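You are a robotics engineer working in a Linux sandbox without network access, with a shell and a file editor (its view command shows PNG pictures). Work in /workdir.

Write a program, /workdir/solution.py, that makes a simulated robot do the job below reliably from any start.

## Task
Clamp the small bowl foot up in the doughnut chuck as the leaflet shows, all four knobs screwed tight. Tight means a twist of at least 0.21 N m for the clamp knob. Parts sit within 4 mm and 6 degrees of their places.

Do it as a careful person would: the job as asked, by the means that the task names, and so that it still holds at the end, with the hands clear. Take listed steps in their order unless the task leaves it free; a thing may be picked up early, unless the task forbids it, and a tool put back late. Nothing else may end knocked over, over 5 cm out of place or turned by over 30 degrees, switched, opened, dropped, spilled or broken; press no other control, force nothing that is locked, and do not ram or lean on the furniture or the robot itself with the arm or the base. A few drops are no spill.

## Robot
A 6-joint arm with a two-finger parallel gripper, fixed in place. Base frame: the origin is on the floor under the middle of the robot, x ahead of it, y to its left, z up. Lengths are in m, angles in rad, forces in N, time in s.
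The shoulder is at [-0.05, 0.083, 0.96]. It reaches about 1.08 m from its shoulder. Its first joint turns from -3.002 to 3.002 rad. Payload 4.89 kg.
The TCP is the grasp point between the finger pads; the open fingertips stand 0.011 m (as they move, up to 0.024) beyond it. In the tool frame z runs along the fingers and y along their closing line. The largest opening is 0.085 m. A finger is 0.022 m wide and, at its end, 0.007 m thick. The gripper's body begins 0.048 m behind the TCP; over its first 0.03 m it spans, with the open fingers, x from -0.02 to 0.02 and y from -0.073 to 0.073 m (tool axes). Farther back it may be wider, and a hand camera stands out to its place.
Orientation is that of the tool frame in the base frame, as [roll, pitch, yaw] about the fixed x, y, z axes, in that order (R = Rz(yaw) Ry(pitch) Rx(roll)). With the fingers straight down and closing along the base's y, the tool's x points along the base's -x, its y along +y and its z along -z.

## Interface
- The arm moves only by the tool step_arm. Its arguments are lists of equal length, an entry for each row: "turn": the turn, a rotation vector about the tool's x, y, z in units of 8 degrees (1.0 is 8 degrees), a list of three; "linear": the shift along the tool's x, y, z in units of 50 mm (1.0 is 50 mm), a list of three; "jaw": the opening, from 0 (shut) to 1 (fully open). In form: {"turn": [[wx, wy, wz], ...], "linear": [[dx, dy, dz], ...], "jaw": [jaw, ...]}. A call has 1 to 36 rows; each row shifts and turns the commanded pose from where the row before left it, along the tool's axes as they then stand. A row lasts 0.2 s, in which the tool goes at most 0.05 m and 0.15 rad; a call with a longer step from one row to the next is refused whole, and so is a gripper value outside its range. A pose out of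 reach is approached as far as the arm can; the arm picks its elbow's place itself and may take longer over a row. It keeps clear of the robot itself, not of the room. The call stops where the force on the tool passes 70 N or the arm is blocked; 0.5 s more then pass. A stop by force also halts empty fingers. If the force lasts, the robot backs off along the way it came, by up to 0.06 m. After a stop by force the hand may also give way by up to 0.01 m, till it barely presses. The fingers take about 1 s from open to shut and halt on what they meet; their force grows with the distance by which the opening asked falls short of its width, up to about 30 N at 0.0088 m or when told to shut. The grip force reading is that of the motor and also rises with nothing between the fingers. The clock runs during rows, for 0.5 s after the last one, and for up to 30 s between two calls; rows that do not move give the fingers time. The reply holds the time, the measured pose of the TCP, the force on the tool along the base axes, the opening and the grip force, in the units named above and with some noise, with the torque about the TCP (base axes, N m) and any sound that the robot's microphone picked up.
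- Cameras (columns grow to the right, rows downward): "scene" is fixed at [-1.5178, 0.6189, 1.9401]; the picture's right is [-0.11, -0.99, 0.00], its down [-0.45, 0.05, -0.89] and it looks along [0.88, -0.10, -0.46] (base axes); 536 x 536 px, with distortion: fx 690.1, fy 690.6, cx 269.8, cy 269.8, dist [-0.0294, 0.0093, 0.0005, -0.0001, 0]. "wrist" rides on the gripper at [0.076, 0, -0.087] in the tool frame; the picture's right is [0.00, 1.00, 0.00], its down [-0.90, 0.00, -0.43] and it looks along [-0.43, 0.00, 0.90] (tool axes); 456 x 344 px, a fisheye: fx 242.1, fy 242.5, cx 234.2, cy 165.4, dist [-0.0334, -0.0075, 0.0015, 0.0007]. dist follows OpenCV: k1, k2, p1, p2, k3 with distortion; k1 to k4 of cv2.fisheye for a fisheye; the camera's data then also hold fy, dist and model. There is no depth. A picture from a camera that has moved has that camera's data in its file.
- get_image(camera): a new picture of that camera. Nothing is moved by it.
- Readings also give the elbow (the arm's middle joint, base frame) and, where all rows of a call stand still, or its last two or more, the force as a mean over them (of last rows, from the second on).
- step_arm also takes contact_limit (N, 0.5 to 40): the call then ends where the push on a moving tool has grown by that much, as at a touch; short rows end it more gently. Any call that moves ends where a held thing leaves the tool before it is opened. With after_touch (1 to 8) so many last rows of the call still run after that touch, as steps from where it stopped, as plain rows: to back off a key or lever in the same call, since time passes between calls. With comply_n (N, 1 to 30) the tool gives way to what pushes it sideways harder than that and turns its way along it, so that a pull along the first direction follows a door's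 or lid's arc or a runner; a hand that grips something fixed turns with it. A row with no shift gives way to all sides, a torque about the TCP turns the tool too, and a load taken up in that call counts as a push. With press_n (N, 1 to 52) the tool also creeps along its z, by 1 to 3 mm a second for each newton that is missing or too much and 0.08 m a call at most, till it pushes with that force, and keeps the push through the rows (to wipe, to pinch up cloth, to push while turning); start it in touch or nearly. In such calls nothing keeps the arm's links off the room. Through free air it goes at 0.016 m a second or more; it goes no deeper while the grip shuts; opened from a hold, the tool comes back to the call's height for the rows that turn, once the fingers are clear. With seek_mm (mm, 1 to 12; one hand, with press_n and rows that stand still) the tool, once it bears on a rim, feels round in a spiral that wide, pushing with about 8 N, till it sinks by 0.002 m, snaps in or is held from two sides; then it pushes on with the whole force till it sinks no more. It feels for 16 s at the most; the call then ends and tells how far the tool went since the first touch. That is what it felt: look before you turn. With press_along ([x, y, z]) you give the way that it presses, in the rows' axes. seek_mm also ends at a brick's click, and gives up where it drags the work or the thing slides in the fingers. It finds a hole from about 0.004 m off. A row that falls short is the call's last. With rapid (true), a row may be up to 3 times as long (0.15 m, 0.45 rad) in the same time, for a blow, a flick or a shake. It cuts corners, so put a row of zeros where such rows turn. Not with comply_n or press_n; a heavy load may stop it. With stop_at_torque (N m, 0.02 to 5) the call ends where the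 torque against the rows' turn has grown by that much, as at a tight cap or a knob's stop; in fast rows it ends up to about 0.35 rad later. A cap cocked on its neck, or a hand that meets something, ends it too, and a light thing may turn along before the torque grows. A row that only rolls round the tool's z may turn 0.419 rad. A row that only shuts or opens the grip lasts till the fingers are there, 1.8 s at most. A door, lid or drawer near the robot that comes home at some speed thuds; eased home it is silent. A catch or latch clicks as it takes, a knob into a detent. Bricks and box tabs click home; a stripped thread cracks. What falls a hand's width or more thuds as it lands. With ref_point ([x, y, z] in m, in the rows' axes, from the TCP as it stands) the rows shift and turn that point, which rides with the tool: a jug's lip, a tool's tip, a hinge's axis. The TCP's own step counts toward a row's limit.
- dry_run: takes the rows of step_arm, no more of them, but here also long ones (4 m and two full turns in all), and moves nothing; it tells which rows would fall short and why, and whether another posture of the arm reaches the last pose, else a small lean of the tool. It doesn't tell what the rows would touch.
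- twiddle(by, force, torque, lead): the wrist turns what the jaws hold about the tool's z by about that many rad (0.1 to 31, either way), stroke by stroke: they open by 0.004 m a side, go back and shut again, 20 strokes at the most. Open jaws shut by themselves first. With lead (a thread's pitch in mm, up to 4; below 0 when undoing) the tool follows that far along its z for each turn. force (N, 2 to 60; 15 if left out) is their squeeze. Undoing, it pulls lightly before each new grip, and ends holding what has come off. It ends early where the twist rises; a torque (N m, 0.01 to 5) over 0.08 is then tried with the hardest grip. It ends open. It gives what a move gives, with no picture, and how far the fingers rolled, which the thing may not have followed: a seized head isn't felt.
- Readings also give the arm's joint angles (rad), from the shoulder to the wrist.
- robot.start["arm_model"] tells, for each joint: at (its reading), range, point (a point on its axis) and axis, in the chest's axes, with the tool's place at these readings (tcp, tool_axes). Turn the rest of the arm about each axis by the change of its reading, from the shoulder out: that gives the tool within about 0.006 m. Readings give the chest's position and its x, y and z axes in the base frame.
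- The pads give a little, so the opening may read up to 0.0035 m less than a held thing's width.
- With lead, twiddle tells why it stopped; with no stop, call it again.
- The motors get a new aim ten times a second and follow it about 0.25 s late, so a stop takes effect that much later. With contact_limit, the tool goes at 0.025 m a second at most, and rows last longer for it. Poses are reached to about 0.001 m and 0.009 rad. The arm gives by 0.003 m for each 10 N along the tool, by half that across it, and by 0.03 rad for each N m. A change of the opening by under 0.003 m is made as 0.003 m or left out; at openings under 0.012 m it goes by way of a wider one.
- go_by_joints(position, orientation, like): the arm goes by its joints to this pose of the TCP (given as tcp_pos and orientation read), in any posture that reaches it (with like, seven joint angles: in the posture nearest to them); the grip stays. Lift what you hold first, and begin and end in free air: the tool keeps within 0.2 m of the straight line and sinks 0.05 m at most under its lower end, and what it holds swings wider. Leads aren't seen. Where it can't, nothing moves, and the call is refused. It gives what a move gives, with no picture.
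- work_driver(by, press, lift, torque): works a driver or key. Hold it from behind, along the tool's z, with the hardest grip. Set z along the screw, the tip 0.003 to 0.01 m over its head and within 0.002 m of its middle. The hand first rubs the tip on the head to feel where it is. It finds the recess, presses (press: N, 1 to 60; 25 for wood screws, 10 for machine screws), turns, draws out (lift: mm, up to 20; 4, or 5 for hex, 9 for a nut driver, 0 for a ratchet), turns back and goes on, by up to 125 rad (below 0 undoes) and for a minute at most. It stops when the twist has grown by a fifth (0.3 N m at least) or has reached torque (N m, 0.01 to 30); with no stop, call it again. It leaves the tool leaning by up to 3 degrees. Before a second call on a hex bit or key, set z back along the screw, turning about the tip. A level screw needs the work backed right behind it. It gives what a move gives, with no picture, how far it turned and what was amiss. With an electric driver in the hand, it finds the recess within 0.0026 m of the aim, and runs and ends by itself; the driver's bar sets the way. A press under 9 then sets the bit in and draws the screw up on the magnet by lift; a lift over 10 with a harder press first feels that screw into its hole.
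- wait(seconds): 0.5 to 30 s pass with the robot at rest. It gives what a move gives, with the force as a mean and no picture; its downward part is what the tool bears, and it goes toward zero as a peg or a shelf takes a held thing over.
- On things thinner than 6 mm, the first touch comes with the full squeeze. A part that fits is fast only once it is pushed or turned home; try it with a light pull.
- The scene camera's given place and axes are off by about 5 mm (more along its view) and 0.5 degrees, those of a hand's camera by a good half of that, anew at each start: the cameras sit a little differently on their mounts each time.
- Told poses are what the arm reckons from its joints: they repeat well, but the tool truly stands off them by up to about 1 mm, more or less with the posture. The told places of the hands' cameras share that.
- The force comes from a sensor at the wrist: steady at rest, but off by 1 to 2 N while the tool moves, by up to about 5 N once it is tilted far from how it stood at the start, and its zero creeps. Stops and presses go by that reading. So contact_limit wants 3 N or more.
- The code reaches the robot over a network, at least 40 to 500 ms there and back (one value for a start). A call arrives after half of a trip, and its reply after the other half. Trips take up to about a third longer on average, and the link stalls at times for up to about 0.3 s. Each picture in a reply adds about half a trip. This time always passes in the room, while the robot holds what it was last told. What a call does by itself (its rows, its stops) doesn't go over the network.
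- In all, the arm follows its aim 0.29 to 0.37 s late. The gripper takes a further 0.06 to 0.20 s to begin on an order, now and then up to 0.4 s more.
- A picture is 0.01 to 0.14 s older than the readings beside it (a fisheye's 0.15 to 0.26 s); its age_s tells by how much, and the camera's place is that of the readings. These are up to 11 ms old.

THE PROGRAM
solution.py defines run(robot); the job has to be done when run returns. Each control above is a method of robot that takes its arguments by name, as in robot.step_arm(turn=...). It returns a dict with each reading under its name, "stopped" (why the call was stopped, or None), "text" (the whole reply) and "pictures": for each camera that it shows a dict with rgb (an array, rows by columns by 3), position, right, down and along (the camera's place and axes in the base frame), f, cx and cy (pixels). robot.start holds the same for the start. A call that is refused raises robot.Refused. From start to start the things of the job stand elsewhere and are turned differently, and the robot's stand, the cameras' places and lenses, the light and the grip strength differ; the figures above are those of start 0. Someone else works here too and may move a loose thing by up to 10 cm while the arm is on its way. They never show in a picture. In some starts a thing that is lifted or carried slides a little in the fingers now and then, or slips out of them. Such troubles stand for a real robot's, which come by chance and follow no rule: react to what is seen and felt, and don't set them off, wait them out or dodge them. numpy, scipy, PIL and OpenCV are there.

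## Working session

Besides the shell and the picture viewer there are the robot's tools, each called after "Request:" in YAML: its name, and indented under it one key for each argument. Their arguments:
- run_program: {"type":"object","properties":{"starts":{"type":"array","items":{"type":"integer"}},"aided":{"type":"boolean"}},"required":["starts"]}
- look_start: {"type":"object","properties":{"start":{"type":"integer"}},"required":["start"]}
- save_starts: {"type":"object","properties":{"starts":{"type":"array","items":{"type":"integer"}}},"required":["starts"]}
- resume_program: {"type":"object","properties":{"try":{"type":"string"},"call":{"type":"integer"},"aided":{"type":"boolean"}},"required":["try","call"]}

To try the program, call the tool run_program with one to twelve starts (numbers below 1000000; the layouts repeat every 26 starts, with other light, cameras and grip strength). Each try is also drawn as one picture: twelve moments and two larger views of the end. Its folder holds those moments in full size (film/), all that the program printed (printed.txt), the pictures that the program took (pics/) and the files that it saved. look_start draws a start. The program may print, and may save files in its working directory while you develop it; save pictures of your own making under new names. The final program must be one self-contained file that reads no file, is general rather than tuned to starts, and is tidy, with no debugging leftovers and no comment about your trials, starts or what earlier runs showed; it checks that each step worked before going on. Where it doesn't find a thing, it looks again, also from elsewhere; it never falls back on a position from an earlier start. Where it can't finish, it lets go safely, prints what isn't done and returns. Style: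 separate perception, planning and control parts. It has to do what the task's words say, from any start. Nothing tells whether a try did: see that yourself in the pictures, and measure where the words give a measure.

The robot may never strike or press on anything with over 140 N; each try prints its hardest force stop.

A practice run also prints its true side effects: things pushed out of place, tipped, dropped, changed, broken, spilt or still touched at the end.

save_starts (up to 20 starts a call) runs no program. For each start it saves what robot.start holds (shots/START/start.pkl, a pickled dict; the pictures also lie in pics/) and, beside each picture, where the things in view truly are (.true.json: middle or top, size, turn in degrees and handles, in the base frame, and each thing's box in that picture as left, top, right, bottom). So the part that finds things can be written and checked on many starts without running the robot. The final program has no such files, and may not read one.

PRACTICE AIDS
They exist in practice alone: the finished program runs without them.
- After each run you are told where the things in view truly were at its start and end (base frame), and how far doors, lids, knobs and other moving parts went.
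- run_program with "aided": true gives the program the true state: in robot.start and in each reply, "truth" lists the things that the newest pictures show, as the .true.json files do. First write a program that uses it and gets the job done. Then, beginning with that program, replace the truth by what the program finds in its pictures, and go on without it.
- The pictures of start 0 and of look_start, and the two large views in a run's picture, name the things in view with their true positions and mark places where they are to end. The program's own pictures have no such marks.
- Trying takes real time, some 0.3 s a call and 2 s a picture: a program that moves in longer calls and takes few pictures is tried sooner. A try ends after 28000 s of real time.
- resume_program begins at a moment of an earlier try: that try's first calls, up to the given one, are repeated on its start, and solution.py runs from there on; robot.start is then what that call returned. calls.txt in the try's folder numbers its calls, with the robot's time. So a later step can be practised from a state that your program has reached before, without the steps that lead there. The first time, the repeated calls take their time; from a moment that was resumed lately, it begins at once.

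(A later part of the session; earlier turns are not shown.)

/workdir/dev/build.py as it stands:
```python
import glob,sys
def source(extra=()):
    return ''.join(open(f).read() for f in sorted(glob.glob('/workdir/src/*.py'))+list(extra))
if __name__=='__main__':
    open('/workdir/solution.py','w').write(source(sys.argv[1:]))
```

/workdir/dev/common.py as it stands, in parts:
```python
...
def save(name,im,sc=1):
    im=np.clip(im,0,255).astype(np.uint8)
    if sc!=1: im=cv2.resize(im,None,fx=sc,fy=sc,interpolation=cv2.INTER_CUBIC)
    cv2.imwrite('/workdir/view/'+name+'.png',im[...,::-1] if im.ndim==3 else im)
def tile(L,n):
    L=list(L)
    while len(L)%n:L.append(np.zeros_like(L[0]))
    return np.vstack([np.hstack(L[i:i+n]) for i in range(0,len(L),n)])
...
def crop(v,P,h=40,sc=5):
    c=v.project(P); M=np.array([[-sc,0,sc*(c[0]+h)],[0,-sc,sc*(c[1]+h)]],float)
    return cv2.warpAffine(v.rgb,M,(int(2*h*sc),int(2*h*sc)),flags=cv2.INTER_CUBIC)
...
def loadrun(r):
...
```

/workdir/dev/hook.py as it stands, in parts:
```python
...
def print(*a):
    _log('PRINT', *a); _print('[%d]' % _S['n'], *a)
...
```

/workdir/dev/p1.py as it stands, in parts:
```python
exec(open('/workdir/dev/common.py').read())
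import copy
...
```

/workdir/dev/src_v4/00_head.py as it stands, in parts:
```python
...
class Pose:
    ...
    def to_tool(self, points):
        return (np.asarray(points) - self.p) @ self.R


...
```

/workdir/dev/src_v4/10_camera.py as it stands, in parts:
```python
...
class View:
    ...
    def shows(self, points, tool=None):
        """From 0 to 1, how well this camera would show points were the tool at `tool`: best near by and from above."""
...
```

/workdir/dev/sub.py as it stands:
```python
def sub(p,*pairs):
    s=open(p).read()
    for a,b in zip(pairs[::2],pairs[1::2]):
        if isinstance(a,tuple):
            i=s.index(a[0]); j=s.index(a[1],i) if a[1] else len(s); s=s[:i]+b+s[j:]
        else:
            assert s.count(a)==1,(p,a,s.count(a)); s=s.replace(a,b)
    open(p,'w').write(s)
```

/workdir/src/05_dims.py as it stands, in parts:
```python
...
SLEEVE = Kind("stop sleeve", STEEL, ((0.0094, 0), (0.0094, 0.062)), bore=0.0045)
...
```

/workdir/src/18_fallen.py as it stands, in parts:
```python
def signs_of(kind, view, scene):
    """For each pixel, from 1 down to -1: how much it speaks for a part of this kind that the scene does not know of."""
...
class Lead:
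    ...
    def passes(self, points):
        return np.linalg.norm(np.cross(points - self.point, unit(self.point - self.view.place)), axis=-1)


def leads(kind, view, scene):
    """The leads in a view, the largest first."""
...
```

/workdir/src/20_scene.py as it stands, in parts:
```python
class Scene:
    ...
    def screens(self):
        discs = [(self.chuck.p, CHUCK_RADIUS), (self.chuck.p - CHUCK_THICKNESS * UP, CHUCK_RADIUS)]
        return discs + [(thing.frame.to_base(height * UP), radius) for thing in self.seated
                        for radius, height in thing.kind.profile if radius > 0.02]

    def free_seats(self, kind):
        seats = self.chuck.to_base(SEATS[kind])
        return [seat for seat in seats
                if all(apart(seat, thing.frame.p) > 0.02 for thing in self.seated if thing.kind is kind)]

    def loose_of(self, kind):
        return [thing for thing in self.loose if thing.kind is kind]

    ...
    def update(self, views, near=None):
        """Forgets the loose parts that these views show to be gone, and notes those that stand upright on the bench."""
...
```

```bash
cd /workdir && grep -E "PRINT|INJ|TRACES h|TAKE|ADJ" runs/034_start163/log.txt | cut -c1-170 | tail -32; echo; grep -E "PRINT|INJ|TRACES h|TAKE|ADJ" runs/034_start149/log.txt | cut -c1-170 | tail -42
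```

```text
105  282.9 ADJ [-0.5 -0.1  0. ] fit-true [-0.6  0.1  0. ] tilt 0 yaw -141.0
122  321.0 TAKE stop sleeve [-0.101 -0.244  0.031] tilt 0 lean 0 yaw 0 seats True cost -0.0056
125  329.4 ADJ [0.1 0.1 0. ] fit-true [ 0.9 -0.2  0. ] tilt 0 yaw -46.0
133  347.6 INJECTED stop sleeve [ 0.056 -0.056  0.214]
133  347.6 PRINT Trying again: injected slip of stop sleeve.
136  356.9 TAKE stop sleeve [-0.089 -0.329  0.031] tilt 0 lean 12 yaw -45 seats True cost -0.0002
140  375.9 ADJ [-0.1 -0.   0. ] fit-true [0.5 0.2 0. ] tilt 0 yaw 46.0
154  414.9 TAKE stop sleeve [ 0.102 -0.311  0.031] tilt 0 lean 12 yaw -75 seats True cost 0.0008
156  420.9 ADJ [0.2 0.1 0. ] fit-true [ 1.3 -0.5  0. ] tilt 0 yaw 54.0
168  458.7 TAKE stop sleeve [-0.018 -0.107  0.031] tilt 0 lean 0 yaw 75 seats True cost 0.0026
170  464.1 ADJ [-0.1  0.3  0. ] fit-true [0.7 0.6 0. ] tilt 0 yaw -76.0
178  481.4 INJECTED stop sleeve [0.054 0.052 0.213]
178  481.4 PRINT Trying again: injected slip of stop sleeve.
199  553.4 TRACES hits 16 share 0.67 tilt 88.2 yaw 93.5 fit-true [-39.1  26.5  -4.1] tilt 0 yaw -151.0 [ 0.223 -0.141  0.027] fill 0.00
208  585.3 TAKE stop sleeve [ 0.016 -0.031  0.15 ] tilt 0 lean 0 yaw 0 seats True cost -0.0056
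211  598.9 ADJ [0. 0. 0.] fit-true [0.8 0.  1. ] tilt 0 yaw -95.0
219  615.0 INJECTED stop sleeve [0.036 0.012 0.219]
219  615.0 PRINT Trying again: injected slip of stop sleeve.
347 1071.5 TAKE stop sleeve [ 0.232 -0.187  0.031] tilt 0 lean 12 yaw 0 seats True cost 0.0031
350 1079.7 ADJ [-0.3  0.1  0. ] fit-true [-0.1  0.6  0. ] tilt 0 yaw -151.0
358 1096.0 INJECTED stop sleeve [ 0.077 -0.187  0.198]
358 1096.0 PRINT Trying again: injected slip of stop sleeve.
382 1173.0 TAKE stop sleeve [ 0.199 -0.186  0.031] tilt 0 lean 0 yaw 0 seats True cost -0.0052
385 1185.8 ADJ [0.4 0.1 0. ] fit-true [ 0.3 -0.   0. ] tilt 0 yaw -139.0
397 1224.2 TAKE stop sleeve [-0.062 -0.084  0.031] tilt 0 lean 12 yaw 45 seats True cost 0.0085
399 1229.6 ADJ [0. 0. 0.] fit-true [ 15.  -23.8 -56. ] tilt 0 yaw 144.0
404 1242.3 PRINT Trying again: the fingers shut to 0 mm instead of 19 mm.
408 1255.2 TAKE stop sleeve [ 0.081 -0.063  0.031] tilt 0 lean 24 yaw -45 seats True cost 0.0161
411 1264.6 ADJ [0. 0. 0.] fit-true [ 23.5  12.9 -56. ] tilt 0 yaw -34.0
416 1277.1 PRINT Trying again: the fingers shut to 0 mm instead of 19 mm.
514 1621.8 TRACES hits 16 share 0.42 tilt 85.7 yaw 56.5 fit-true [171.3  36.9 -52.8] tilt 0 yaw -34.0 [ 0.202 -0.151  0.034] fill 0.33
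530 1680.7 PRINT Stopped: a stop sleeve is nowhere to be seen. Not done: stop sleeve, clamp ring, clamp knob.

341  976.1 TRACES hits 19 share 0.50 tilt 90.0 yaw 45.0 fit-true [242.1 -55.9   0.4] tilt 90 yaw 28.0 [ 0.246 -0.27   0.009] fill 0.29
361 1049.2 PRINT Trying again: the hand has no room to take the stop sleeve.
365 1082.5 TRACES hits 33 share 0.87 tilt 90.0 yaw -152.4 fit-true [2.3 0.7 0.4] tilt 90 yaw 28.0 [ 0.117 -0.06   0.009] fill 0.12
406 1225.8 TRACES hits 19 share 0.50 tilt 83.4 yaw -168.7 fit-true [164.3 -21.3  18.7] tilt 90 yaw 28.0 [ 0.216 -0.19   0.028] fill 0.26
422 1283.0 TRACES hits 14 share 0.50 tilt 90.0 yaw 107.7 fit-true [156.8  -9.8   0.4] tilt 90 yaw 28.0 [ 0.219 -0.177  0.009] fill 0.17
422 1283.0 TRACES hits 14 share 0.52 tilt 90.0 yaw 107.8 fit-true [156.4  -9.4   0.4] tilt 90 yaw 28.0 [ 0.219 -0.176  0.009] fill 0.16
458 1417.0 TAKE stop sleeve [-0.041 -0.072  0.031] tilt 0 lean 54 yaw 60 seats True cost 0.0400
461 1454.9 ADJ [0. 0. 0.] fit-true [ 22.9  -1.9 -56. ] tilt 0 yaw 90.0
464 1462.9 PRINT Trying again: the hand touched something on its way.
541 1748.3 TRACES hits 17 share 0.45 tilt 90.0 yaw 50.4 fit-true [211.  -23.1   0.4] tilt 90 yaw 28.0 [ 0.247 -0.225  0.009] fill 0.28
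555 1797.4 TRACES hits 14 share 0.52 tilt 90.0 yaw 106.8 fit-true [156.   -9.7   0.4] tilt 90 yaw 28.0 [ 0.218 -0.176  0.009] fill 0.16
575 1873.0 TRACES hits 17 share 0.45 tilt 90.0 yaw 59.1 fit-true [242.4 -64.9   0.4] tilt 90 yaw 28.0 [ 0.24  -0.276  0.009] fill 0.29
575 1873.0 PRINT Trying again: the hand has no room to take the stop sleeve.
579 1908.2 TRACES hits 51 share 0.67 tilt 90.0 yaw 28.2 fit-true [2.3 0.9 0.4] tilt 90 yaw 28.0 [ 0.117 -0.06   0.009] fill 0.21
620 2056.2 TRACES hits 20 share 0.53 tilt 90.0 yaw -137.6 fit-true [246.3 -58.4   0.4] tilt 90 yaw 28.0 [ 0.247 -0.275  0.009] fill 0.14
636 2113.7 TRACES hits 14 share 0.47 tilt 90.0 yaw 107.8 fit-true [157.6 -10.2   0.4] tilt 90 yaw 28.0 [ 0.219 -0.178  0.009] fill 0.20
636 2113.7 TRACES hits 14 share 0.47 tilt 90.0 yaw 107.8 fit-true [157.5 -10.1   0.4] tilt 90 yaw 28.0 [ 0.219 -0.178  0.009] fill 0.21
677 2267.0 PRINT Trying again: the hand has no room to take the stop sleeve.
681 2304.4 TRACES hits 29 share 0.76 tilt 90.0 yaw -152.4 fit-true [2.1 0.1 0.4] tilt 90 yaw 28.0 [ 0.117 -0.06   0.009] fill 0.16
685 2318.2 TRACES hits 59 share 0.78 tilt 90.0 yaw 26.8 fit-true [2.6 0.7 0.4] tilt 90 yaw 28.0 [ 0.117 -0.06   0.009] fill 0.30
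725 2462.8 TRACES hits 20 share 0.53 tilt 90.0 yaw 60.4 fit-true [242.3 -65.4   0.4] tilt 90 yaw 28.0 [ 0.239 -0.277  0.009] fill 0.23
741 2519.9 TRACES hits 6 share 0.43 tilt 81.5 yaw 158.2 fit-true [167.2 -16.6   5.8] tilt 90 yaw 28.0 [ 0.221 -0.189  0.015] fill 0.31
749 2551.7 TRACES hits 10 share 0.71 tilt 46.7 yaw 162.4 fit-true [-231.2  577.7  -43.9] tilt 0 yaw 16.0 [0.19  0.627 0.043] fill 0.05
778 2656.2 TRACES hits 16 share 0.42 tilt 90.0 yaw 54.7 fit-true [189.3 -41.4   0.4] tilt 90 yaw 28.0 [ 0.219 -0.222  0.009] fill 0.29
778 2656.2 TRACES hits 17 share 0.45 tilt 90.0 yaw 51.5 fit-true [167.1 -24.3   0.4] tilt 90 yaw 28.0 [ 0.215 -0.194  0.009] fill 0.31
789 2698.8 PRINT Trying again: the hand has no room to take the stop sleeve.
791 2727.8 TRACES hits 31 share 0.82 tilt 90.0 yaw 27.5 fit-true [2.2 0.7 0.4] tilt 90 yaw 28.0 [ 0.117 -0.06   0.009] fill 0.12
798 2751.5 TRACES hits 17 share 0.45 tilt 90.0 yaw 54.8 fit-true [191.5 -42.7   0.4] tilt 90 yaw 28.0 [ 0.22  -0.225  0.009] fill 0.29
853 2944.4 TRACES hits 16 share 0.55 tilt 90.0 yaw 108.7 fit-true [157.1  -9.    0.4] tilt 90 yaw 28.0 [ 0.219 -0.177  0.009] fill 0.17
875 3027.6 TRACES hits 17 share 0.45 tilt 79.4 yaw -163.6 fit-true [172.1 -12.5  16.7] tilt 90 yaw 28.0 [ 0.227 -0.19   0.026] fill 0.24
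885 3062.6 PRINT Trying again: the hand has no room to take the stop sleeve.
889 3095.0 TRACES hits 47 share 0.62 tilt 90.0 yaw -153.1 fit-true [2.2 0.6 0.4] tilt 90 yaw 28.0 [ 0.117 -0.06   0.009] fill 0.16
948 3304.6 TRACES hits 14 share 0.47 tilt 90.0 yaw -71.9 fit-true [156.6 -10.3   0.4] tilt 90 yaw 28.0 [ 0.218 -0.177  0.009] fill 0.21
966 3364.5 TRACES hits 18 share 0.47 tilt 91.0 yaw -118.7 fit-true [170.  -18.1  21. ] tilt 90 yaw 28.0 [ 0.222 -0.192  0.03 ] fill 0.23
984 3429.5 PRINT Trying again: the hand has no room to take the stop sleeve.
988 3464.9 TRACES hits 20 share 0.74 tilt 90.0 yaw 127.4 fit-true [-30.5   6.8   0.4] tilt 90 yaw 28.0 [ 0.098 -0.032  0.009] fill 0.09
988 3464.9 TRACES hits 33 share 0.87 tilt 90.0 yaw 27.3 fit-true [2.5 0.1 0.4] tilt 90 yaw 28.0 [ 0.117 -0.06   0.009] fill 0.14
993 3486.6 TRACES hits 13 share 0.41 tilt 90.0 yaw 58.4 fit-true [235.  -71.4   0.4] tilt 90 yaw 28.0 [ 0.23  -0.276  0.009] fill 0.29
993 3486.6 TRACES hits 17 share 0.45 tilt 90.0 yaw 51.4 fit-true [169.4 -25.7   0.4] tilt 90 yaw 28.0 [ 0.216 -0.197  0.009] fill 0.31
1034 3641.6 TAKE stop sleeve [-0.049 -0.106  0.031] tilt 0 lean 0 yaw 60 seats True cost -0.0011
1037 3652.5 ADJ [0. 0. 0.] fit-true [ 120.5 -108.7  -56. ] tilt 0 yaw 16.0
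1042 3664.8 PRINT Stopped: the fingers shut to 0 mm instead of 19 mm. Not done: stop sleeve, clamp ring, clamp knob.
```

```bash
cd /workdir && export OMP_NUM_THREADS=1 OPENBLAS_NUM_THREADS=1 && cat > /tmp/t.py <<'EOF'
exec(open('/workdir/dev/common.py').read())
d=loadrun('034_start163'); P0=np.array([.758,.085,.749]); L=[]
print(d['scene']['bench'][2:])
for i,s in enumerate(d['shots']):
    if s['n']<219: continue
    v=d['view'](i); sh=v.shows(P0[None])[0]
    if sh>.2:
        S=d['sc'](i); ls=leads(SLEEVE,v,S); k=[j for j,l in enumerate(ls) if l.passes(P0)<.03]
        print(i,s['n'],round(sh,2),np.round(np.linalg.norm(v.place-P0),2),len(ls),k,[np.round(S.bench.frame.to_tool(l.point)[:2],2).tolist() for l in ls[:5]])
        if len(L)<12:
            sg=signs_of(SLEEVE,v,S); a=crop(v,P0,50,3)*1.4; v.rgb=np.repeat(np.clip(sg,0,1)[...,None]*255,3,-1).astype(np.float32); L+=[a,crop(v,P0,50,3)]
save('a',tile(L,4))
EOF
python3 /tmp/t.py; grep -E "LEAD" runs/034_start163/log.txt | awk '{print $1,$6,$7,$8,$9,$10}' | tr '\n' ';'
```

```text
(array([-0.2 , -0.39]), array([0.265, 0.98 ]), [(np.float64(0.135), np.float64(-0.105), np.float64(0.315)), (np.float64(0.13999999999999993), np.float64(0.645), np.float64(0.93))])
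89 290 0.9 0.4 1 [0] [[-0.1, -0.37]]
90 292 1.0 0.22 1 [0] [[-0.1, -0.37]]
93 298 1.0 0.32 1 [0] [[-0.09, -0.38]]
94 301 1.0 0.21 1 [0] [[-0.1, -0.37]]
95 303 0.72 0.38 1 [0] [[-0.1, -0.37]]
117 361 1.0 0.33 1 [0] [[-0.09, -0.37]]
118 363 1.0 0.22 1 [0] [[-0.1, -0.37]]
120 368 1.0 0.37 1 [0] [[-0.09, -0.37]]
134 421 1.0 0.22 1 [0] [[-0.1, -0.37]]
156 474 0.96 0.33 1 [0] [[-0.1, -0.37]]
157 476 0.99 0.22 1 [0] [[-0.1, -0.37]]
158 478 0.71 0.38 1 [0] [[-0.1, -0.37]]
177 520 1.0 0.22 1 [0] [[-0.1, -0.37]]
16 [ 0.212 -0.112 0.01 ];24 [0.156 0.318 0.01 ] 4;30 [ 0.207 -0.332 0.01 ];40 [ 0.171 -0.141 0.01 ];183 [ 0.202 -0.124 0.01 ];189 [ 0.107 -0.206 0.01 ];199 [ 0.167 -0.156 0.01 ];199 [ 0.225 -0.118 0.01 ];208 [ 0.016 -0.013 0.129] 4;222 [ 0.21 -0.114 0.01 ];226 [0.175 0.322 0.01 ] 3;235 [ 0.169 -0.163 0.01 ];249 [-0.095 -0.109 0.129] 4 ;261 [-0.102 0.099 0.129] 4 ;276 [ 0.173 -0.174 0.01 ];276 [ 0.23 -0.123 0.01 ];286 [0.155 0.319 0.01 ] 4;288 [0.199 0.319 0.01 ] 2;292 [-0.097 -0.372 0.01 ] 2;296 [ 0.191 -0.146 0.01 ];296 [ 0.252 -0.11 0.01 ];301 [-0.088 -0.377 0.01 ] 2;313 [0.154 0.32 0.01 ] 4;313 [0.192 0.628 0.01 ] 1;329 [-0.093 -0.106 0.129] 4 ;335 [ 0.189 -0.112 0.01 ];335 [ 0.252 -0.11 0.01 ];338 [ 0.23 -0.121 0.01 ];347 [ 0.174 -0.179 0.01 ];363 [-0.094 -0.374 0.01 ] 2;380 [-0.086 -0.095 0.129] 4 ;419 [ 0.217 -0.111 0.01 ];421 [-0.098 -0.374 0.01 ] 2;434 [ 0.187 -0.178 0.01 ];444 [-0.089 -0.099 0.129] 4 ;446 [0.209 0.329 0.01 ] 1;458 [-0.091 0.101 0.129] 4 ;465 [ 0.187 -0.178 0.01 ];465 [ 0.234 -0.135 0.01 ];476 [-0.098 -0.372 0.01 ] 2;486 [0.158 0.318 0.01 ] 4;490 [0.204 0.638 0.01 ] 1;504 [-0.088 -0.099 0.129] 4 ;514 [ 0.192 -0.182 0.01 ];514 [ 0.251 -0.138 0.01 ];518 [ 0.197 -0.112 0.01 ];520 [-0.098 -0.374 0.01 ] 2;530 [0.154 0.318 0.01 ] 4;
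```

View /workdir/view/a.png

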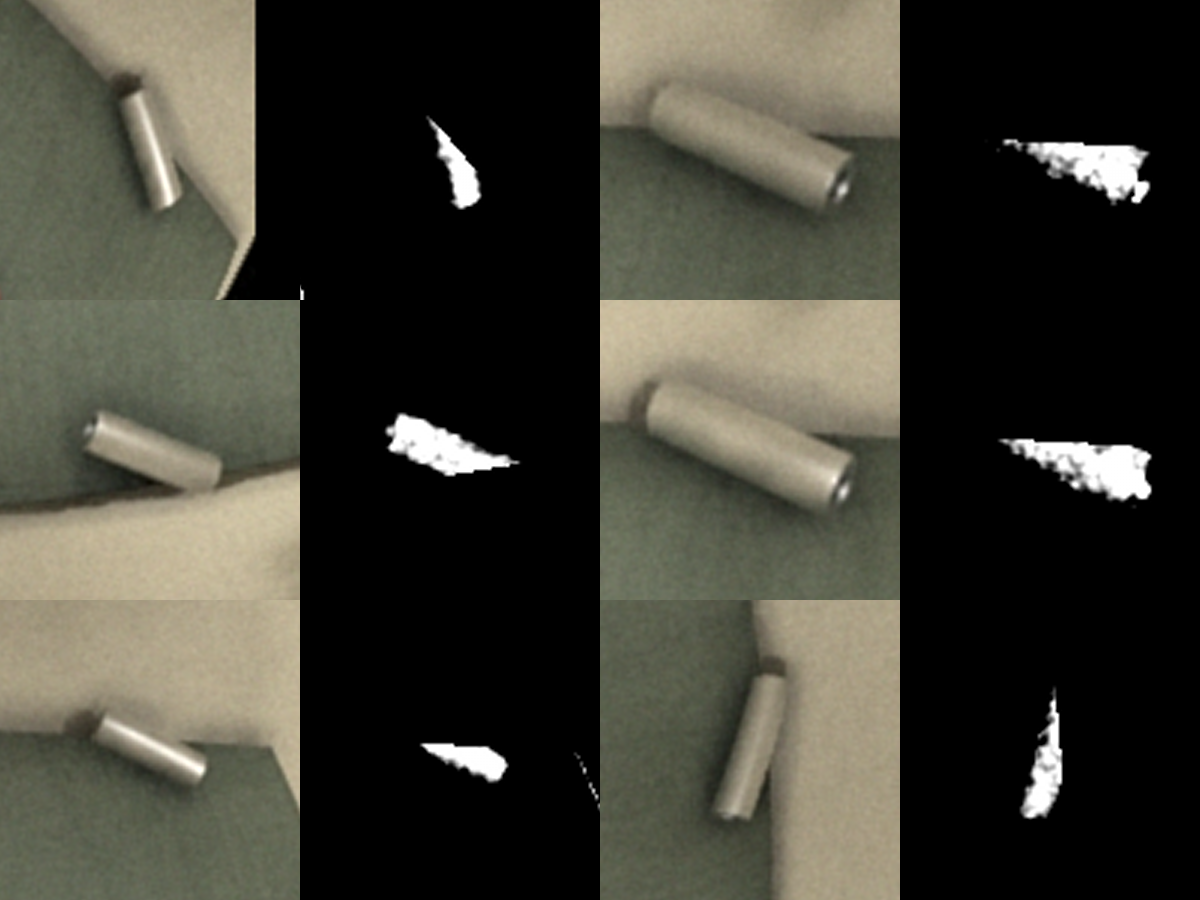

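```bash
cd /workdir && export OMP_NUM_THREADS=1 OPENBLAS_NUM_THREADS=1 && cat > /tmp/t.py <<'EOF'
exec(open('/workdir/dev/common.py').read())
for r,lo,hi in (('034_start163',385,420),('034_start149',440,460),('034_start149',1020,1040)):
  d=loadrun(r)
  for i,s in enumerate(d['shots']):
    if lo<s['n']<hi and s['tag']=='search':
        v=d['view'](i); S=d['sc'](i); S.loose=[t for t in S.loose if t.kind is not SLEEVE]
        if not S.free_seats(SLEEVE): continue
        S.update([v]); L=[np.round(S.bench.frame.to_tool(t.middle),3) for t in S.loose_of(SLEEVE)]
        if L: print(r,i,s['n'],L)
EOF
python3 /tmp/t.py; cat > /tmp/e.py <<'EOF'
exec(open('dev/sub.py').read())
sub('src/20_scene.py',
"""                        for radius, height in thing.kind.profile if radius > 0.02]""",
"""                        for radius, height in thing.kind.profile if radius > 0.02 or height == thing.kind.height]""")
EOF
python3 /tmp/e.py; echo after; python3 /tmp/t.py; python3 dev/build.py dev/hook.py
```

```text
034_start163 131 408 [array([ 0.081, -0.063,  0.031])]
034_start149 159 458 [array([-0.041, -0.072,  0.031])]
034_start149 414 1034 [array([-0.049, -0.106,  0.031])]
after
```

Request:
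run_program:
  starts: [164,165,166,167,168,169,170,171,172,173,174,175]
  aided: true

```text
start 164: the program ran to its end; ended at 1442 s after 290 calls; force stops 0; side effects: none; picture: runs/035_start164/film.png
truly, at the start (base frame, m): centring block middle [0.939, 0.382, 0.76], turned 21.0 degrees; rim pad middle [0.463, 0.813, 0.744], turned 76.0 degrees; small tenoned bowl middle [0.719, 0.302, 0.77], turned -11.0 degrees; cork collar middle [0.296, 0.726, 0.744], turned -2.0 degrees; clamp ring middle [0.566, 0.588, 0.746], turned -44.0 degrees; stop sleeve middle [0.909, 0.274, 0.771], turned -113.0 degrees; stop sleeve middle [0.596, 0.42, 0.771], turned -45.0 degrees; stop sleeve middle [0.814, 0.214, 0.771], turned -95.0 degrees; stop sleeve middle [0.841, 0.152, 0.771], turned 117.0 degrees; clamp knob middle [0.601, 0.351, 0.749], turned 45.0 degrees; clamp knob middle [0.536, 0.433, 0.749], turned 124.0 degrees; clamp knob middle [0.467, 0.494, 0.749], turned 69.0 degrees; clamp knob middle [0.394, 0.644, 0.749], turned 166.0 degrees
truly, at the end (base frame, m): rim pad middle [0.691, 0.481, 0.8], turned 74.0 degrees; small tenoned bowl middle [0.692, 0.483, 0.834], turned -11.0 degrees; cork collar middle [0.692, 0.484, 0.854], turned -2.0 degrees; clamp ring middle [0.691, 0.483, 0.864], turned -45.0 degrees; stop sleeve middle [0.612, 0.483, 0.827], turned -68.0 degrees; stop sleeve middle [0.691, 0.403, 0.827], turned -16.0 degrees; stop sleeve middle [0.691, 0.561, 0.827], turned -111.0 degrees; clamp knob middle [0.692, 0.403, 0.88], turned -40.0 degrees; clamp knob middle [0.613, 0.482, 0.88], turned 39.0 degrees; clamp knob middle [0.692, 0.561, 0.88], turned -18.0 degrees; clamp knob middle [0.771, 0.482,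 0.88], turned 95.0 degrees; doughnut chuck leaflet middle [0.799, 0.661, 0.887], turned -45.0 degrees
[290] Done: the bowl is clamped and all four knobs are tight.
calls 290 pics 57 cpu 43

start 165: the program ran to its end; ended at 1529 s after 323 calls; force stops 0; side effects: none; picture: runs/035_start165/film.png
truly, at the start (base frame, m): centring block middle [0.459, -0.881, 0.76], turned 168.0 degrees; rim pad middle [0.925, -0.335, 0.744], turned -41.0 degrees; small tenoned bowl middle [0.352, -0.634, 0.77], turned -143.0 degrees; cork collar middle [0.79, -0.161, 0.744], turned -27.0 degrees; clamp ring middle [0.663, -0.466, 0.746], turned -124.0 degrees; stop sleeve middle [0.31, -0.763, 0.771], turned 78.0 degrees; stop sleeve middle [0.57, -0.681, 0.771], turned -48.0 degrees; stop sleeve middle [0.202, -0.744, 0.771], turned 102.0 degrees; stop sleeve middle [0.352, -0.785, 0.771], turned -137.0 degrees; clamp knob middle [0.449, -0.746, 0.749], turned 22.0 degrees; clamp knob middle [0.687, -0.213, 0.749], turned -11.0 degrees; clamp knob middle [0.644, -0.279, 0.749], turned -17.0 degrees; clamp knob middle [0.51, -0.347, 0.749], turned -129.0 degrees
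truly, at the end (base frame, m): rim pad middle [0.517, -0.584, 0.8], turned -42.0 degrees; small tenoned bowl middle [0.519, -0.586, 0.834], turned -147.0 degrees; cork collar middle [0.517, -0.587, 0.854], turned -25.0 degrees; clamp ring middle [0.517, -0.586, 0.864], turned -135.0 degrees; stop sleeve middle [0.439, -0.585, 0.827], turned 123.0 degrees; stop sleeve middle [0.597, -0.585, 0.827], turned -18.0 degrees; stop sleeve middle [0.518, -0.507, 0.827], turned -152.0 degrees; clamp knob middle [0.596, -0.586, 0.88], turned -5.0 degrees; clamp knob middle [0.517, -0.507, 0.88], turned -93.0 degrees; clamp knob middle [0.517, -0.665, 0.88], turned -36.0 degrees; clamp knob middle [0.438, -0.586, 0.88], turned 166.0 degrees; doughnut chuck leaflet middle [0.696, -0.694, 0.887], turned -135.0 degrees
[59] Trying again: the part left the fingers.
[78] Trying again: the part left the fingers.
[323] Done: the bowl is clamped and all four knobs are tight.
calls 323 pics 67 cpu 55

start 166: the program ran to its end; ended at 1466 s after 304 calls; force stops 0; side effects: none; picture: runs/035_start166/film.png
truly, at the start (base frame, m): centring block middle [0.566, -0.676, 0.76], turned -132.0 degrees; rim pad middle [1.069, -0.253, 0.744], turned 145.0 degrees; small tenoned bowl middle [0.415, -0.617, 0.77], turned -113.0 degrees; cork collar middle [0.975, -0.106, 0.744], turned -161.0 degrees; clamp ring middle [0.838, -0.335, 0.746], turned -37.0 degrees; stop sleeve middle [0.52, -0.557, 0.771], turned 38.0 degrees; stop sleeve middle [0.64, -0.621, 0.771], turned -93.0 degrees; stop sleeve middle [0.523, -0.763, 0.771], turned -68.0 degrees; stop sleeve middle [0.448, -0.743, 0.771], turned -36.0 degrees; clamp knob middle [0.497, -0.468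, 0.749], turned 122.0 degrees; clamp knob middle [0.728, -0.226, 0.749], turned -13.0 degrees; clamp knob middle [0.674, -0.372, 0.749], turned -132.0 degrees; clamp knob middle [0.886, -0.174, 0.749], turned -162.0 degrees
truly, at the end (base frame, m): rim pad middle [0.658, -0.514, 0.8], turned -50.0 degrees; small tenoned bowl middle [0.66, -0.515, 0.834], turned -98.0 degrees; cork collar middle [0.659, -0.515, 0.854], turned -164.0 degrees; clamp ring middle [0.659, -0.514, 0.864], turned -45.0 degrees; stop sleeve middle [0.738, -0.514, 0.827], turned 53.0 degrees; stop sleeve middle [0.66, -0.435, 0.827], turned -8.0 degrees; stop sleeve middle [0.58, -0.514, 0.827], turned 159.0 degrees; clamp knob middle [0.659, -0.436, 0.88], turned 88.0 degrees; clamp knob middle [0.659, -0.594, 0.88], turned -95.0 degrees; clamp knob middle [0.58, -0.515, 0.88], turned 170.0 degrees; clamp knob middle [0.738, -0.515, 0.88], turned 115.0 degrees; doughnut chuck leaflet middle [0.838, -0.623, 0.887], turned -134.0 degrees
[304] Done: the bowl is clamped and all four knobs are tight.
calls 304 pics 61 cpu 52

start 167: the program ran to its end; ended at 1626 s after 330 calls; force stops 0; side effects: none; picture: runs/035_start167/film.png
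truly, at the start (base frame, m): centring block middle [0.184, -0.75, 0.76], turned -137.0 degrees; rim pad middle [0.723, -0.255, 0.744], turned 9.0 degrees; small tenoned bowl middle [0.073, -0.576, 0.77], turned 4.0 degrees; cork collar middle [0.62, -0.11, 0.744], turned 155.0 degrees; clamp ring middle [0.44, -0.383, 0.746], turned -125.0 degrees; stop sleeve middle [0.156, -0.648, 0.771], turned 124.0 degrees; stop sleeve middle [0.151, -0.839, 0.771], turned 70.0 degrees; stop sleeve middle [0.111, -0.707, 0.771], turned -73.0 degrees; stop sleeve middle [-0.017, -0.652, 0.771], turned -46.0 degrees; clamp knob middle [0.195, -0.514, 0.749], turned 42.0 degrees; clamp knob middle [0.26, -0.344, 0.749], turned -100.0 degrees; clamp knob middle [0.649, -0.427, 0.749], turned -125.0 degrees; clamp knob middle [0.433, -0.173, 0.749], turned -103.0 degrees; doughnut chuck leaflet middle [0.484, -0.623, 0.887], turned -135.0 degrees
truly, at the end (base frame, m): rim pad middle [0.306, -0.514, 0.8], turned 7.0 degrees; small tenoned bowl middle [0.305, -0.516, 0.834], turned 5.0 degrees; cork collar middle [0.303, -0.516, 0.854], turned 155.0 degrees; clamp ring middle [0.305, -0.515, 0.864], turned -135.0 degrees; stop sleeve middle [0.384, -0.515, 0.827], turned 139.0 degrees; stop sleeve middle [0.306, -0.436, 0.827], turned -106.0 degrees; clamp knob middle [0.226, -0.515, 0.88], turned -58.0 degrees; clamp knob middle [0.384, -0.515, 0.88], turned 177.0 degrees; clamp knob middle [0.305, -0.594, 0.88], turned 140.0 degrees; clamp knob middle [0.305, -0.436, 0.88], turned 173.0 degrees; doughnut chuck leaflet middle [0.485, -0.625, 0.887], turned -136.0 degrees
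[166] Trying again: no clear way for the arm.
[330] Done: the bowl is clamped and all four knobs are tight.
calls 330 pics 70 cpu 102

start 168: the program ran to its end; ended at 1562 s after 315 calls; force stops 0; side effects: none; picture: runs/035_start168/film.png
truly, at the start (base frame, m): centring block middle [0.939, 0.311, 0.76], turned 111.0 degrees; rim pad middle [0.48, 0.784, 0.744], turned 132.0 degrees; small tenoned bowl middle [0.763, 0.272, 0.77], turned -66.0 degrees; cork collar middle [0.248, 0.677, 0.744], turned -23.0 degrees; clamp ring middle [0.521, 0.526, 0.746], turned -38.0 degrees; stop sleeve middle [0.836, 0.111, 0.771], turned 160.0 degrees; stop sleeve middle [0.557, 0.287, 0.771], turned -158.0 degrees; stop sleeve middle [0.636, 0.245, 0.771], turned 76.0 degrees; stop sleeve middle [0.769, 0.129, 0.771], turned 150.0 degrees; clamp knob middle [0.483, 0.332, 0.749], turned 87.0 degrees; clamp knob middle [0.362, 0.473, 0.749], turned 39.0 degrees; clamp knob middle [0.377, 0.609, 0.749], turned -56.0 degrees; clamp knob middle [0.305, 0.562, 0.749], turned -50.0 degrees
truly, at the end (base frame, m): rim pad middle [0.657, 0.376, 0.8], turned 159.0 degrees; small tenoned bowl middle [0.656, 0.377, 0.834], turned -66.0 degrees; cork collar middle [0.655, 0.376, 0.854], turned -13.0 degrees; clamp ring middle [0.656, 0.376, 0.864], turned -45.0 degrees; stop sleeve middle [0.577, 0.376, 0.827], turned 172.0 degrees; stop sleeve middle [0.656, 0.456, 0.827], turned 121.0 degrees; stop sleeve middle [0.657, 0.298, 0.827], turned 180.0 degrees; clamp knob middle [0.656, 0.455, 0.88], turned 8.0 degrees; clamp knob middle [0.656, 0.297, 0.88], turned 3.0 degrees; clamp knob middle [0.577, 0.376, 0.88], turned -131.0 degrees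; clamp knob middle [0.735, 0.376, 0.88], turned -81.0 degrees; doughnut chuck leaflet middle [0.764, 0.555, 0.887], turned -45.0 degrees
[38] Trying again: the fingers shut to 0 mm instead of 19 mm.
[85] Trying again: the part left the fingers.
[315] Done: the bowl is clamped and all four knobs are tight.
calls 315 pics 65 cpu 58

start 169: the program ran to its end; ended at 1602 s after 313 calls; force stops 0; side effects: none; picture: runs/035_start169/film.png
truly, at the start (base frame, m): centring block middle [0.87, 0.262, 0.76], turned 78.0 degrees; rim pad middle [0.345, 0.777, 0.744], turned 134.0 degrees; small tenoned bowl middle [0.711, 0.197, 0.77], turned -146.0 degrees; cork collar middle [0.21, 0.677, 0.744], turned 145.0 degrees; clamp ring middle [0.49, 0.539, 0.746], turned -47.0 degrees; stop sleeve middle [0.775, 0.337, 0.771], turned 30.0 degrees; stop sleeve middle [0.6, 0.257, 0.771], turned -45.0 degrees; stop sleeve middle [0.791, 0.08, 0.771], turned -74.0 degrees; stop sleeve middle [0.819, 0.393, 0.771], turned 124.0 degrees; clamp knob middle [0.479, 0.313, 0.749], turned 109.0 degrees; clamp knob middle [0.535, 0.284, 0.749], turned -99.0 degrees; clamp knob middle [0.339, 0.51, 0.749], turned -49.0 degrees; clamp knob middle [0.266, 0.557, 0.749], turned -78.0 degrees
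truly, at the end (base frame, m): rim pad middle [0.62, 0.411, 0.8], turned 133.0 degrees; small tenoned bowl middle [0.621, 0.412, 0.834], turned -146.0 degrees; cork collar middle [0.62, 0.413, 0.854], turned 144.0 degrees; clamp ring middle [0.619, 0.412, 0.864], turned -45.0 degrees; stop sleeve middle [0.621, 0.491, 0.827], turned 60.0 degrees; stop sleeve middle [0.542, 0.411, 0.827], turned -14.0 degrees; stop sleeve middle [0.621, 0.333, 0.827], turned 154.0 degrees; clamp knob middle [0.621, 0.491, 0.88], turned 28.0 degrees; clamp knob middle [0.7, 0.412, 0.88], turned -150.0 degrees; clamp knob middle [0.542, 0.412, 0.88], turned -106.0 degrees; clamp knob middle [0.621, 0.333, 0.88], turned -156.0 degrees; doughnut chuck leaflet middle [0.68, 0.643, 0.887], turned -44.0 degrees
[156] Trying again: the part left the fingers.
[313] Done: the bowl is clamped and all four knobs are tight.
calls 313 pics 62 cpu 48

start 170: the program ran to its end; ended at 1425 s after 300 calls; force stops 0; side effects: none; picture: runs/035_start170/film.png
truly, at the start (base frame, m): centring block middle [0.685, 0.333, 0.76], turned 70.0 degrees; rim pad middle [0.337, 0.803, 0.744], turned 34.0 degrees; small tenoned bowl middle [0.632, 0.184, 0.77], turned -45.0 degrees; cork collar middle [0.223, 0.675, 0.744], turned 96.0 degrees; clamp ring middle [0.379, 0.548, 0.746], turned -41.0 degrees; stop sleeve middle [0.871, 0.235, 0.771], turned 173.0 degrees; stop sleeve middle [0.787, 0.303, 0.771], turned -10.0 degrees; stop sleeve middle [0.528, 0.256, 0.771], turned 34.0 degrees; stop sleeve middle [0.773, 0.23, 0.771], turned -31.0 degrees; clamp knob middle [0.337, 0.375, 0.749], turned -111.0 degrees; clamp knob middle [0.45, 0.299, 0.749], turned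 -40.0 degrees; clamp knob middle [0.203, 0.515, 0.749], turned -107.0 degrees; clamp knob middle [0.164, 0.79, 0.749], turned 105.0 degrees
truly, at the end (base frame, m): rim pad middle [0.55, 0.411, 0.8], turned 34.0 degrees; small tenoned bowl middle [0.55, 0.411, 0.834], turned -45.0 degrees; cork collar middle [0.549, 0.411, 0.854], turned 96.0 degrees; clamp ring middle [0.55, 0.412, 0.864], turned -45.0 degrees; stop sleeve middle [0.55, 0.333, 0.827], turned 5.0 degrees; stop sleeve middle [0.471, 0.412, 0.827], turned 20.0 degrees; stop sleeve middle [0.55, 0.491, 0.827], turned 48.0 degrees; clamp knob middle [0.629, 0.412, 0.88], turned -156.0 degrees; clamp knob middle [0.55, 0.491, 0.88], turned -126.0 degrees; clamp knob middle [0.55, 0.333, 0.88], turned 179.0 degrees; clamp knob middle [0.471, 0.412, 0.88], turned 18.0 degrees; doughnut chuck leaflet middle [0.668, 0.586, 0.887], turned -45.0 degrees
[146] Trying again: the part left the fingers.
[300] Done: the bowl is clamped and all four knobs are tight.
calls 300 pics 64 cpu 44

start 171: the program ran to its end; ended at 1501 s after 322 calls; force stops 0; side effects: none; picture: runs/035_start171/film.png
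truly, at the start (base frame, m): centring block middle [0.985, 0.443, 0.76], turned -106.0 degrees; rim pad middle [0.374, 0.89, 0.744], turned -63.0 degrees; small tenoned bowl middle [0.607, 0.368, 0.77], turned 95.0 degrees; cork collar middle [0.234, 0.782, 0.744], turned 130.0 degrees; clamp ring middle [0.553, 0.669, 0.746], turned 134.0 degrees; stop sleeve middle [0.921, 0.286, 0.771], turned -57.0 degrees; stop sleeve middle [0.756, 0.388, 0.771], turned 129.0 degrees; stop sleeve middle [0.761, 0.183, 0.771], turned 93.0 degrees; stop sleeve middle [0.846, 0.242, 0.771], turned -118.0 degrees; clamp knob middle [0.466, 0.524, 0.749], turned -167.0 degrees; clamp knob middle [0.501, 0.471, 0.749], turned -23.0 degrees; clamp knob middle [0.437, 0.756, 0.749], turned 8.0 degrees; clamp knob middle [0.358, 0.677, 0.749], turned 96.0 degrees
truly, at the end (base frame, m): rim pad middle [0.656, 0.519, 0.8], turned -63.0 degrees; small tenoned bowl middle [0.656, 0.518, 0.834], turned 95.0 degrees; cork collar middle [0.656, 0.519, 0.854], turned 130.0 degrees; clamp ring middle [0.656, 0.518, 0.864], turned 135.0 degrees; stop sleeve middle [0.657, 0.597, 0.827], turned -104.0 degrees; stop sleeve middle [0.656, 0.439, 0.827], turned 159.0 degrees; stop sleeve middle [0.577, 0.518, 0.827], turned 6.0 degrees; clamp knob middle [0.577, 0.518, 0.88], turned 113.0 degrees; clamp knob middle [0.735, 0.518, 0.88], turned -62.0 degrees; clamp knob middle [0.656, 0.439, 0.88], turned -79.0 degrees; clamp knob middle [0.656, 0.597, 0.88], turned 72.0 degrees; doughnut chuck leaflet middle [0.764, 0.696, 0.887], turned -45.0 degrees
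[52] Trying again: the hand touched something on its way.
[322] Done: the bowl is clamped and all four knobs are tight.
calls 322 pics 65 cpu 46

start 172: the program ran to its end; ended at 1435 s after 311 calls; force stops 0; side effects: none; picture: runs/035_start172/film.png
truly, at the start (base frame, m): centring block middle [0.931, 0.362, 0.76], turned -71.0 degrees; rim pad middle [0.294, 0.826, 0.744], turned 66.0 degrees; small tenoned bowl middle [0.606, 0.257, 0.77], turned -50.0 degrees; cork collar middle [0.16, 0.708, 0.744], turned -164.0 degrees; clamp ring middle [0.397, 0.625, 0.746], turned -30.0 degrees; stop sleeve middle [0.686, 0.177, 0.771], turned -39.0 degrees; stop sleeve middle [0.723, 0.111, 0.771], turned -94.0 degrees; stop sleeve middle [0.796, 0.386, 0.771], turned -81.0 degrees; stop sleeve middle [0.735, 0.185, 0.771], turned 170.0 degrees; clamp knob middle [0.485, 0.495, 0.749], turned 150.0 degrees; clamp knob middle [0.461, 0.367, 0.749], turned -79.0 degrees; clamp knob middle [0.269, 0.519, 0.749], turned 126.0 degrees
truly, at the end (base frame, m): rim pad middle [0.586, 0.447, 0.8], turned 66.0 degrees; small tenoned bowl middle [0.586, 0.447, 0.834], turned -50.0 degrees; cork collar middle [0.585, 0.448, 0.854], turned -164.0 degrees; clamp ring middle [0.585, 0.448, 0.864], turned -45.0 degrees; stop sleeve middle [0.585, 0.368, 0.827], turned -9.0 degrees; stop sleeve middle [0.506, 0.447, 0.827], turned -110.0 degrees; stop sleeve middle [0.585, 0.526, 0.827], turned -160.0 degrees; clamp knob middle [0.585, 0.526, 0.88], turned -67.0 degrees; clamp knob middle [0.585, 0.368, 0.88], turned 152.0 degrees; clamp knob middle [0.506, 0.447, 0.88], turned -150.0 degrees; clamp knob middle [0.664, 0.447, 0.88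], turned 47.0 degrees; doughnut chuck leaflet middle [0.704, 0.618, 0.887], turned -45.0 degrees
[311] Done: the bowl is clamped and all four knobs are tight.
calls 311 pics 61 cpu 38

start 173: the program ran to its end; ended at 1406 s after 305 calls; force stops 0; side effects: none; picture: runs/035_start173/film.png
truly, at the start (base frame, m): centring block middle [0.991, 0.425, 0.76], turned -178.0 degrees; rim pad middle [0.484, 0.875, 0.744], turned 148.0 degrees; small tenoned bowl middle [0.805, 0.332, 0.77], turned 159.0 degrees; cork collar middle [0.31, 0.829, 0.744], turned -23.0 degrees; clamp ring middle [0.547, 0.66, 0.746], turned -46.0 degrees; stop sleeve middle [0.977, 0.303, 0.771], turned -141.0 degrees; stop sleeve middle [0.613, 0.38, 0.771], turned -44.0 degrees; stop sleeve middle [0.885, 0.159, 0.771], turned 52.0 degrees; stop sleeve middle [0.891, 0.247, 0.771], turned -49.0 degrees; clamp knob middle [0.428, 0.74, 0.749], turned -80.0 degrees; clamp knob middle [0.347, 0.582, 0.749], turned 59.0 degrees; clamp knob middle [0.356, 0.743, 0.749], turned -138.0 degrees; clamp knob middle [0.424, 0.576, 0.749], turned -175.0 degrees
truly, at the end (base frame, m): rim pad middle [0.692, 0.483, 0.8], turned -178.0 degrees; small tenoned bowl middle [0.692, 0.483, 0.834], turned 159.0 degrees; cork collar middle [0.691, 0.482, 0.854], turned -23.0 degrees; clamp ring middle [0.691, 0.482, 0.864], turned -45.0 degrees; stop sleeve middle [0.692, 0.404, 0.827], turned -80.0 degrees; stop sleeve middle [0.691, 0.561, 0.827], turned -28.0 degrees; stop sleeve middle [0.613, 0.482, 0.827], turned -19.0 degrees; clamp knob middle [0.692, 0.561, 0.88], turned -132.0 degrees; clamp knob middle [0.771, 0.482, 0.88], turned 29.0 degrees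; clamp knob middle [0.692, 0.403, 0.88], turned 170.0 degrees; clamp knob middle [0.613, 0.482, 0.88], turned 144.0 degrees; doughnut chuck leaflet middle [0.799, 0.661, 0.887], turned -45.0 degrees
[305] Done: the bowl is clamped and all four knobs are tight.
calls 305 pics 61 cpu 43

start 174: the program ran to its end; ended at 1401 s after 280 calls; force stops 0; side effects: none; picture: runs/035_start174/film.png
truly, at the start (base frame, m): centring block middle [0.779, 0.291, 0.76], turned -135.0 degrees; rim pad middle [0.419, 0.771, 0.744], turned 35.0 degrees; small tenoned bowl middle [0.613, 0.217, 0.77], turned 47.0 degrees; cork collar middle [0.286, 0.682, 0.744], turned -89.0 degrees; clamp ring middle [0.549, 0.505, 0.746], turned -135.0 degrees; stop sleeve middle [0.898, 0.251, 0.771], turned 96.0 degrees; stop sleeve middle [0.844, 0.114, 0.771], turned 13.0 degrees; stop sleeve middle [0.915, 0.363, 0.771], turned 106.0 degrees; stop sleeve middle [0.857, 0.186, 0.771], turned 120.0 degrees; clamp knob middle [0.516, 0.337, 0.749], turned -166.0 degrees; clamp knob middle [0.412, 0.403, 0.749], turned 31.0 degrees; clamp knob middle [0.395, 0.597, 0.749], turned -148.0 degrees; clamp knob middle [0.337, 0.556, 0.749], turned -156.0 degrees; shaft guide middle [0.161, 0.751, 0.744], turned -45.0 degrees; mill spring middle [0.098, 0.772, 0.748], turned -45.0 degrees; brass spacer middle [0.168, 0.829, 0.744], turned -45.0 degrees
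truly, at the end (base frame, m): rim pad middle [0.656, 0.376, 0.8], turned 35.0 degrees; small tenoned bowl middle [0.657, 0.376, 0.834], turned 47.0 degrees; cork collar middle [0.657, 0.375, 0.854], turned -89.0 degrees; clamp ring middle [0.657, 0.376, 0.864], turned -135.0 degrees; stop sleeve middle [0.657, 0.455, 0.827], turned 125.0 degrees; stop sleeve middle [0.578, 0.376, 0.827], turned 29.0 degrees; stop sleeve middle [0.657, 0.297, 0.827], turned 150.0 degrees; clamp knob middle [0.577, 0.376, 0.88], turned 137.0 degrees; clamp knob middle [0.656, 0.455, 0.88], turned 6.0 degrees; clamp knob middle [0.656, 0.297, 0.88], turned 126.0 degrees; clamp knob middle [0.735, 0.376, 0.88], turned 119.0 degrees; doughnut chuck leaflet middle [0.764, 0.555, 0.887], turned -45.0 degrees
[280] Done: the bowl is clamped and all four knobs are tight.
calls 280 pics 57 cpu 46

start 175: the program ran to its end; ended at 1690 s after 371 calls; force stops 0; side effects: none; picture: runs/035_start175/film.png
truly, at the start (base frame, m): centring block middle [0.792, 0.198, 0.76], turned -156.0 degrees; rim pad middle [0.392, 0.878, 0.744], turned 108.0 degrees; small tenoned bowl middle [0.662, 0.277, 0.77], turned 130.0 degrees; cork collar middle [0.321, 0.693, 0.744], turned -65.0 degrees; clamp ring middle [0.553, 0.578, 0.746], turned -57.0 degrees; stop sleeve middle [0.875, 0.289, 0.771], turned 16.0 degrees; stop sleeve middle [0.95, 0.357, 0.771], turned 76.0 degrees; stop sleeve middle [0.788, 0.074, 0.771], turned 0.0 degrees; stop sleeve middle [0.805, 0.438, 0.771], turned 112.0 degrees; clamp knob middle [0.514, 0.392, 0.749], turned 173.0 degrees; clamp knob middle [0.412, 0.505, 0.749], turned -54.0 degrees; clamp knob middle [0.569, 0.364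, 0.749], turned -158.0 degrees; clamp knob middle [0.407, 0.636, 0.749], turned 127.0 degrees
truly, at the end (base frame, m): rim pad middle [0.656, 0.447, 0.8], turned 124.0 degrees; small tenoned bowl middle [0.656, 0.445, 0.834], turned 130.0 degrees; cork collar middle [0.655, 0.445, 0.854], turned -68.0 degrees; clamp ring middle [0.656, 0.447, 0.864], turned -45.0 degrees; stop sleeve middle [0.657, 0.368, 0.827], turned 76.0 degrees; stop sleeve middle [0.578, 0.447, 0.827], turned 82.0 degrees; clamp knob middle [0.735, 0.447, 0.88], turned 73.0 degrees; clamp knob middle [0.656, 0.526, 0.88], turned -84.0 degrees; clamp knob middle [0.656, 0.368, 0.88], turned 144.0 degrees; clamp knob middle [0.577, 0.447, 0.88], turned 49.0 degrees; doughnut chuck leaflet middle [0.764, 0.625, 0.887], turned -45.0 degrees
[210] Trying again: the hand touched something on its way.
[371] Done: the bowl is clamped and all four knobs are tight.
calls 371 pics 88 cpu 82
```

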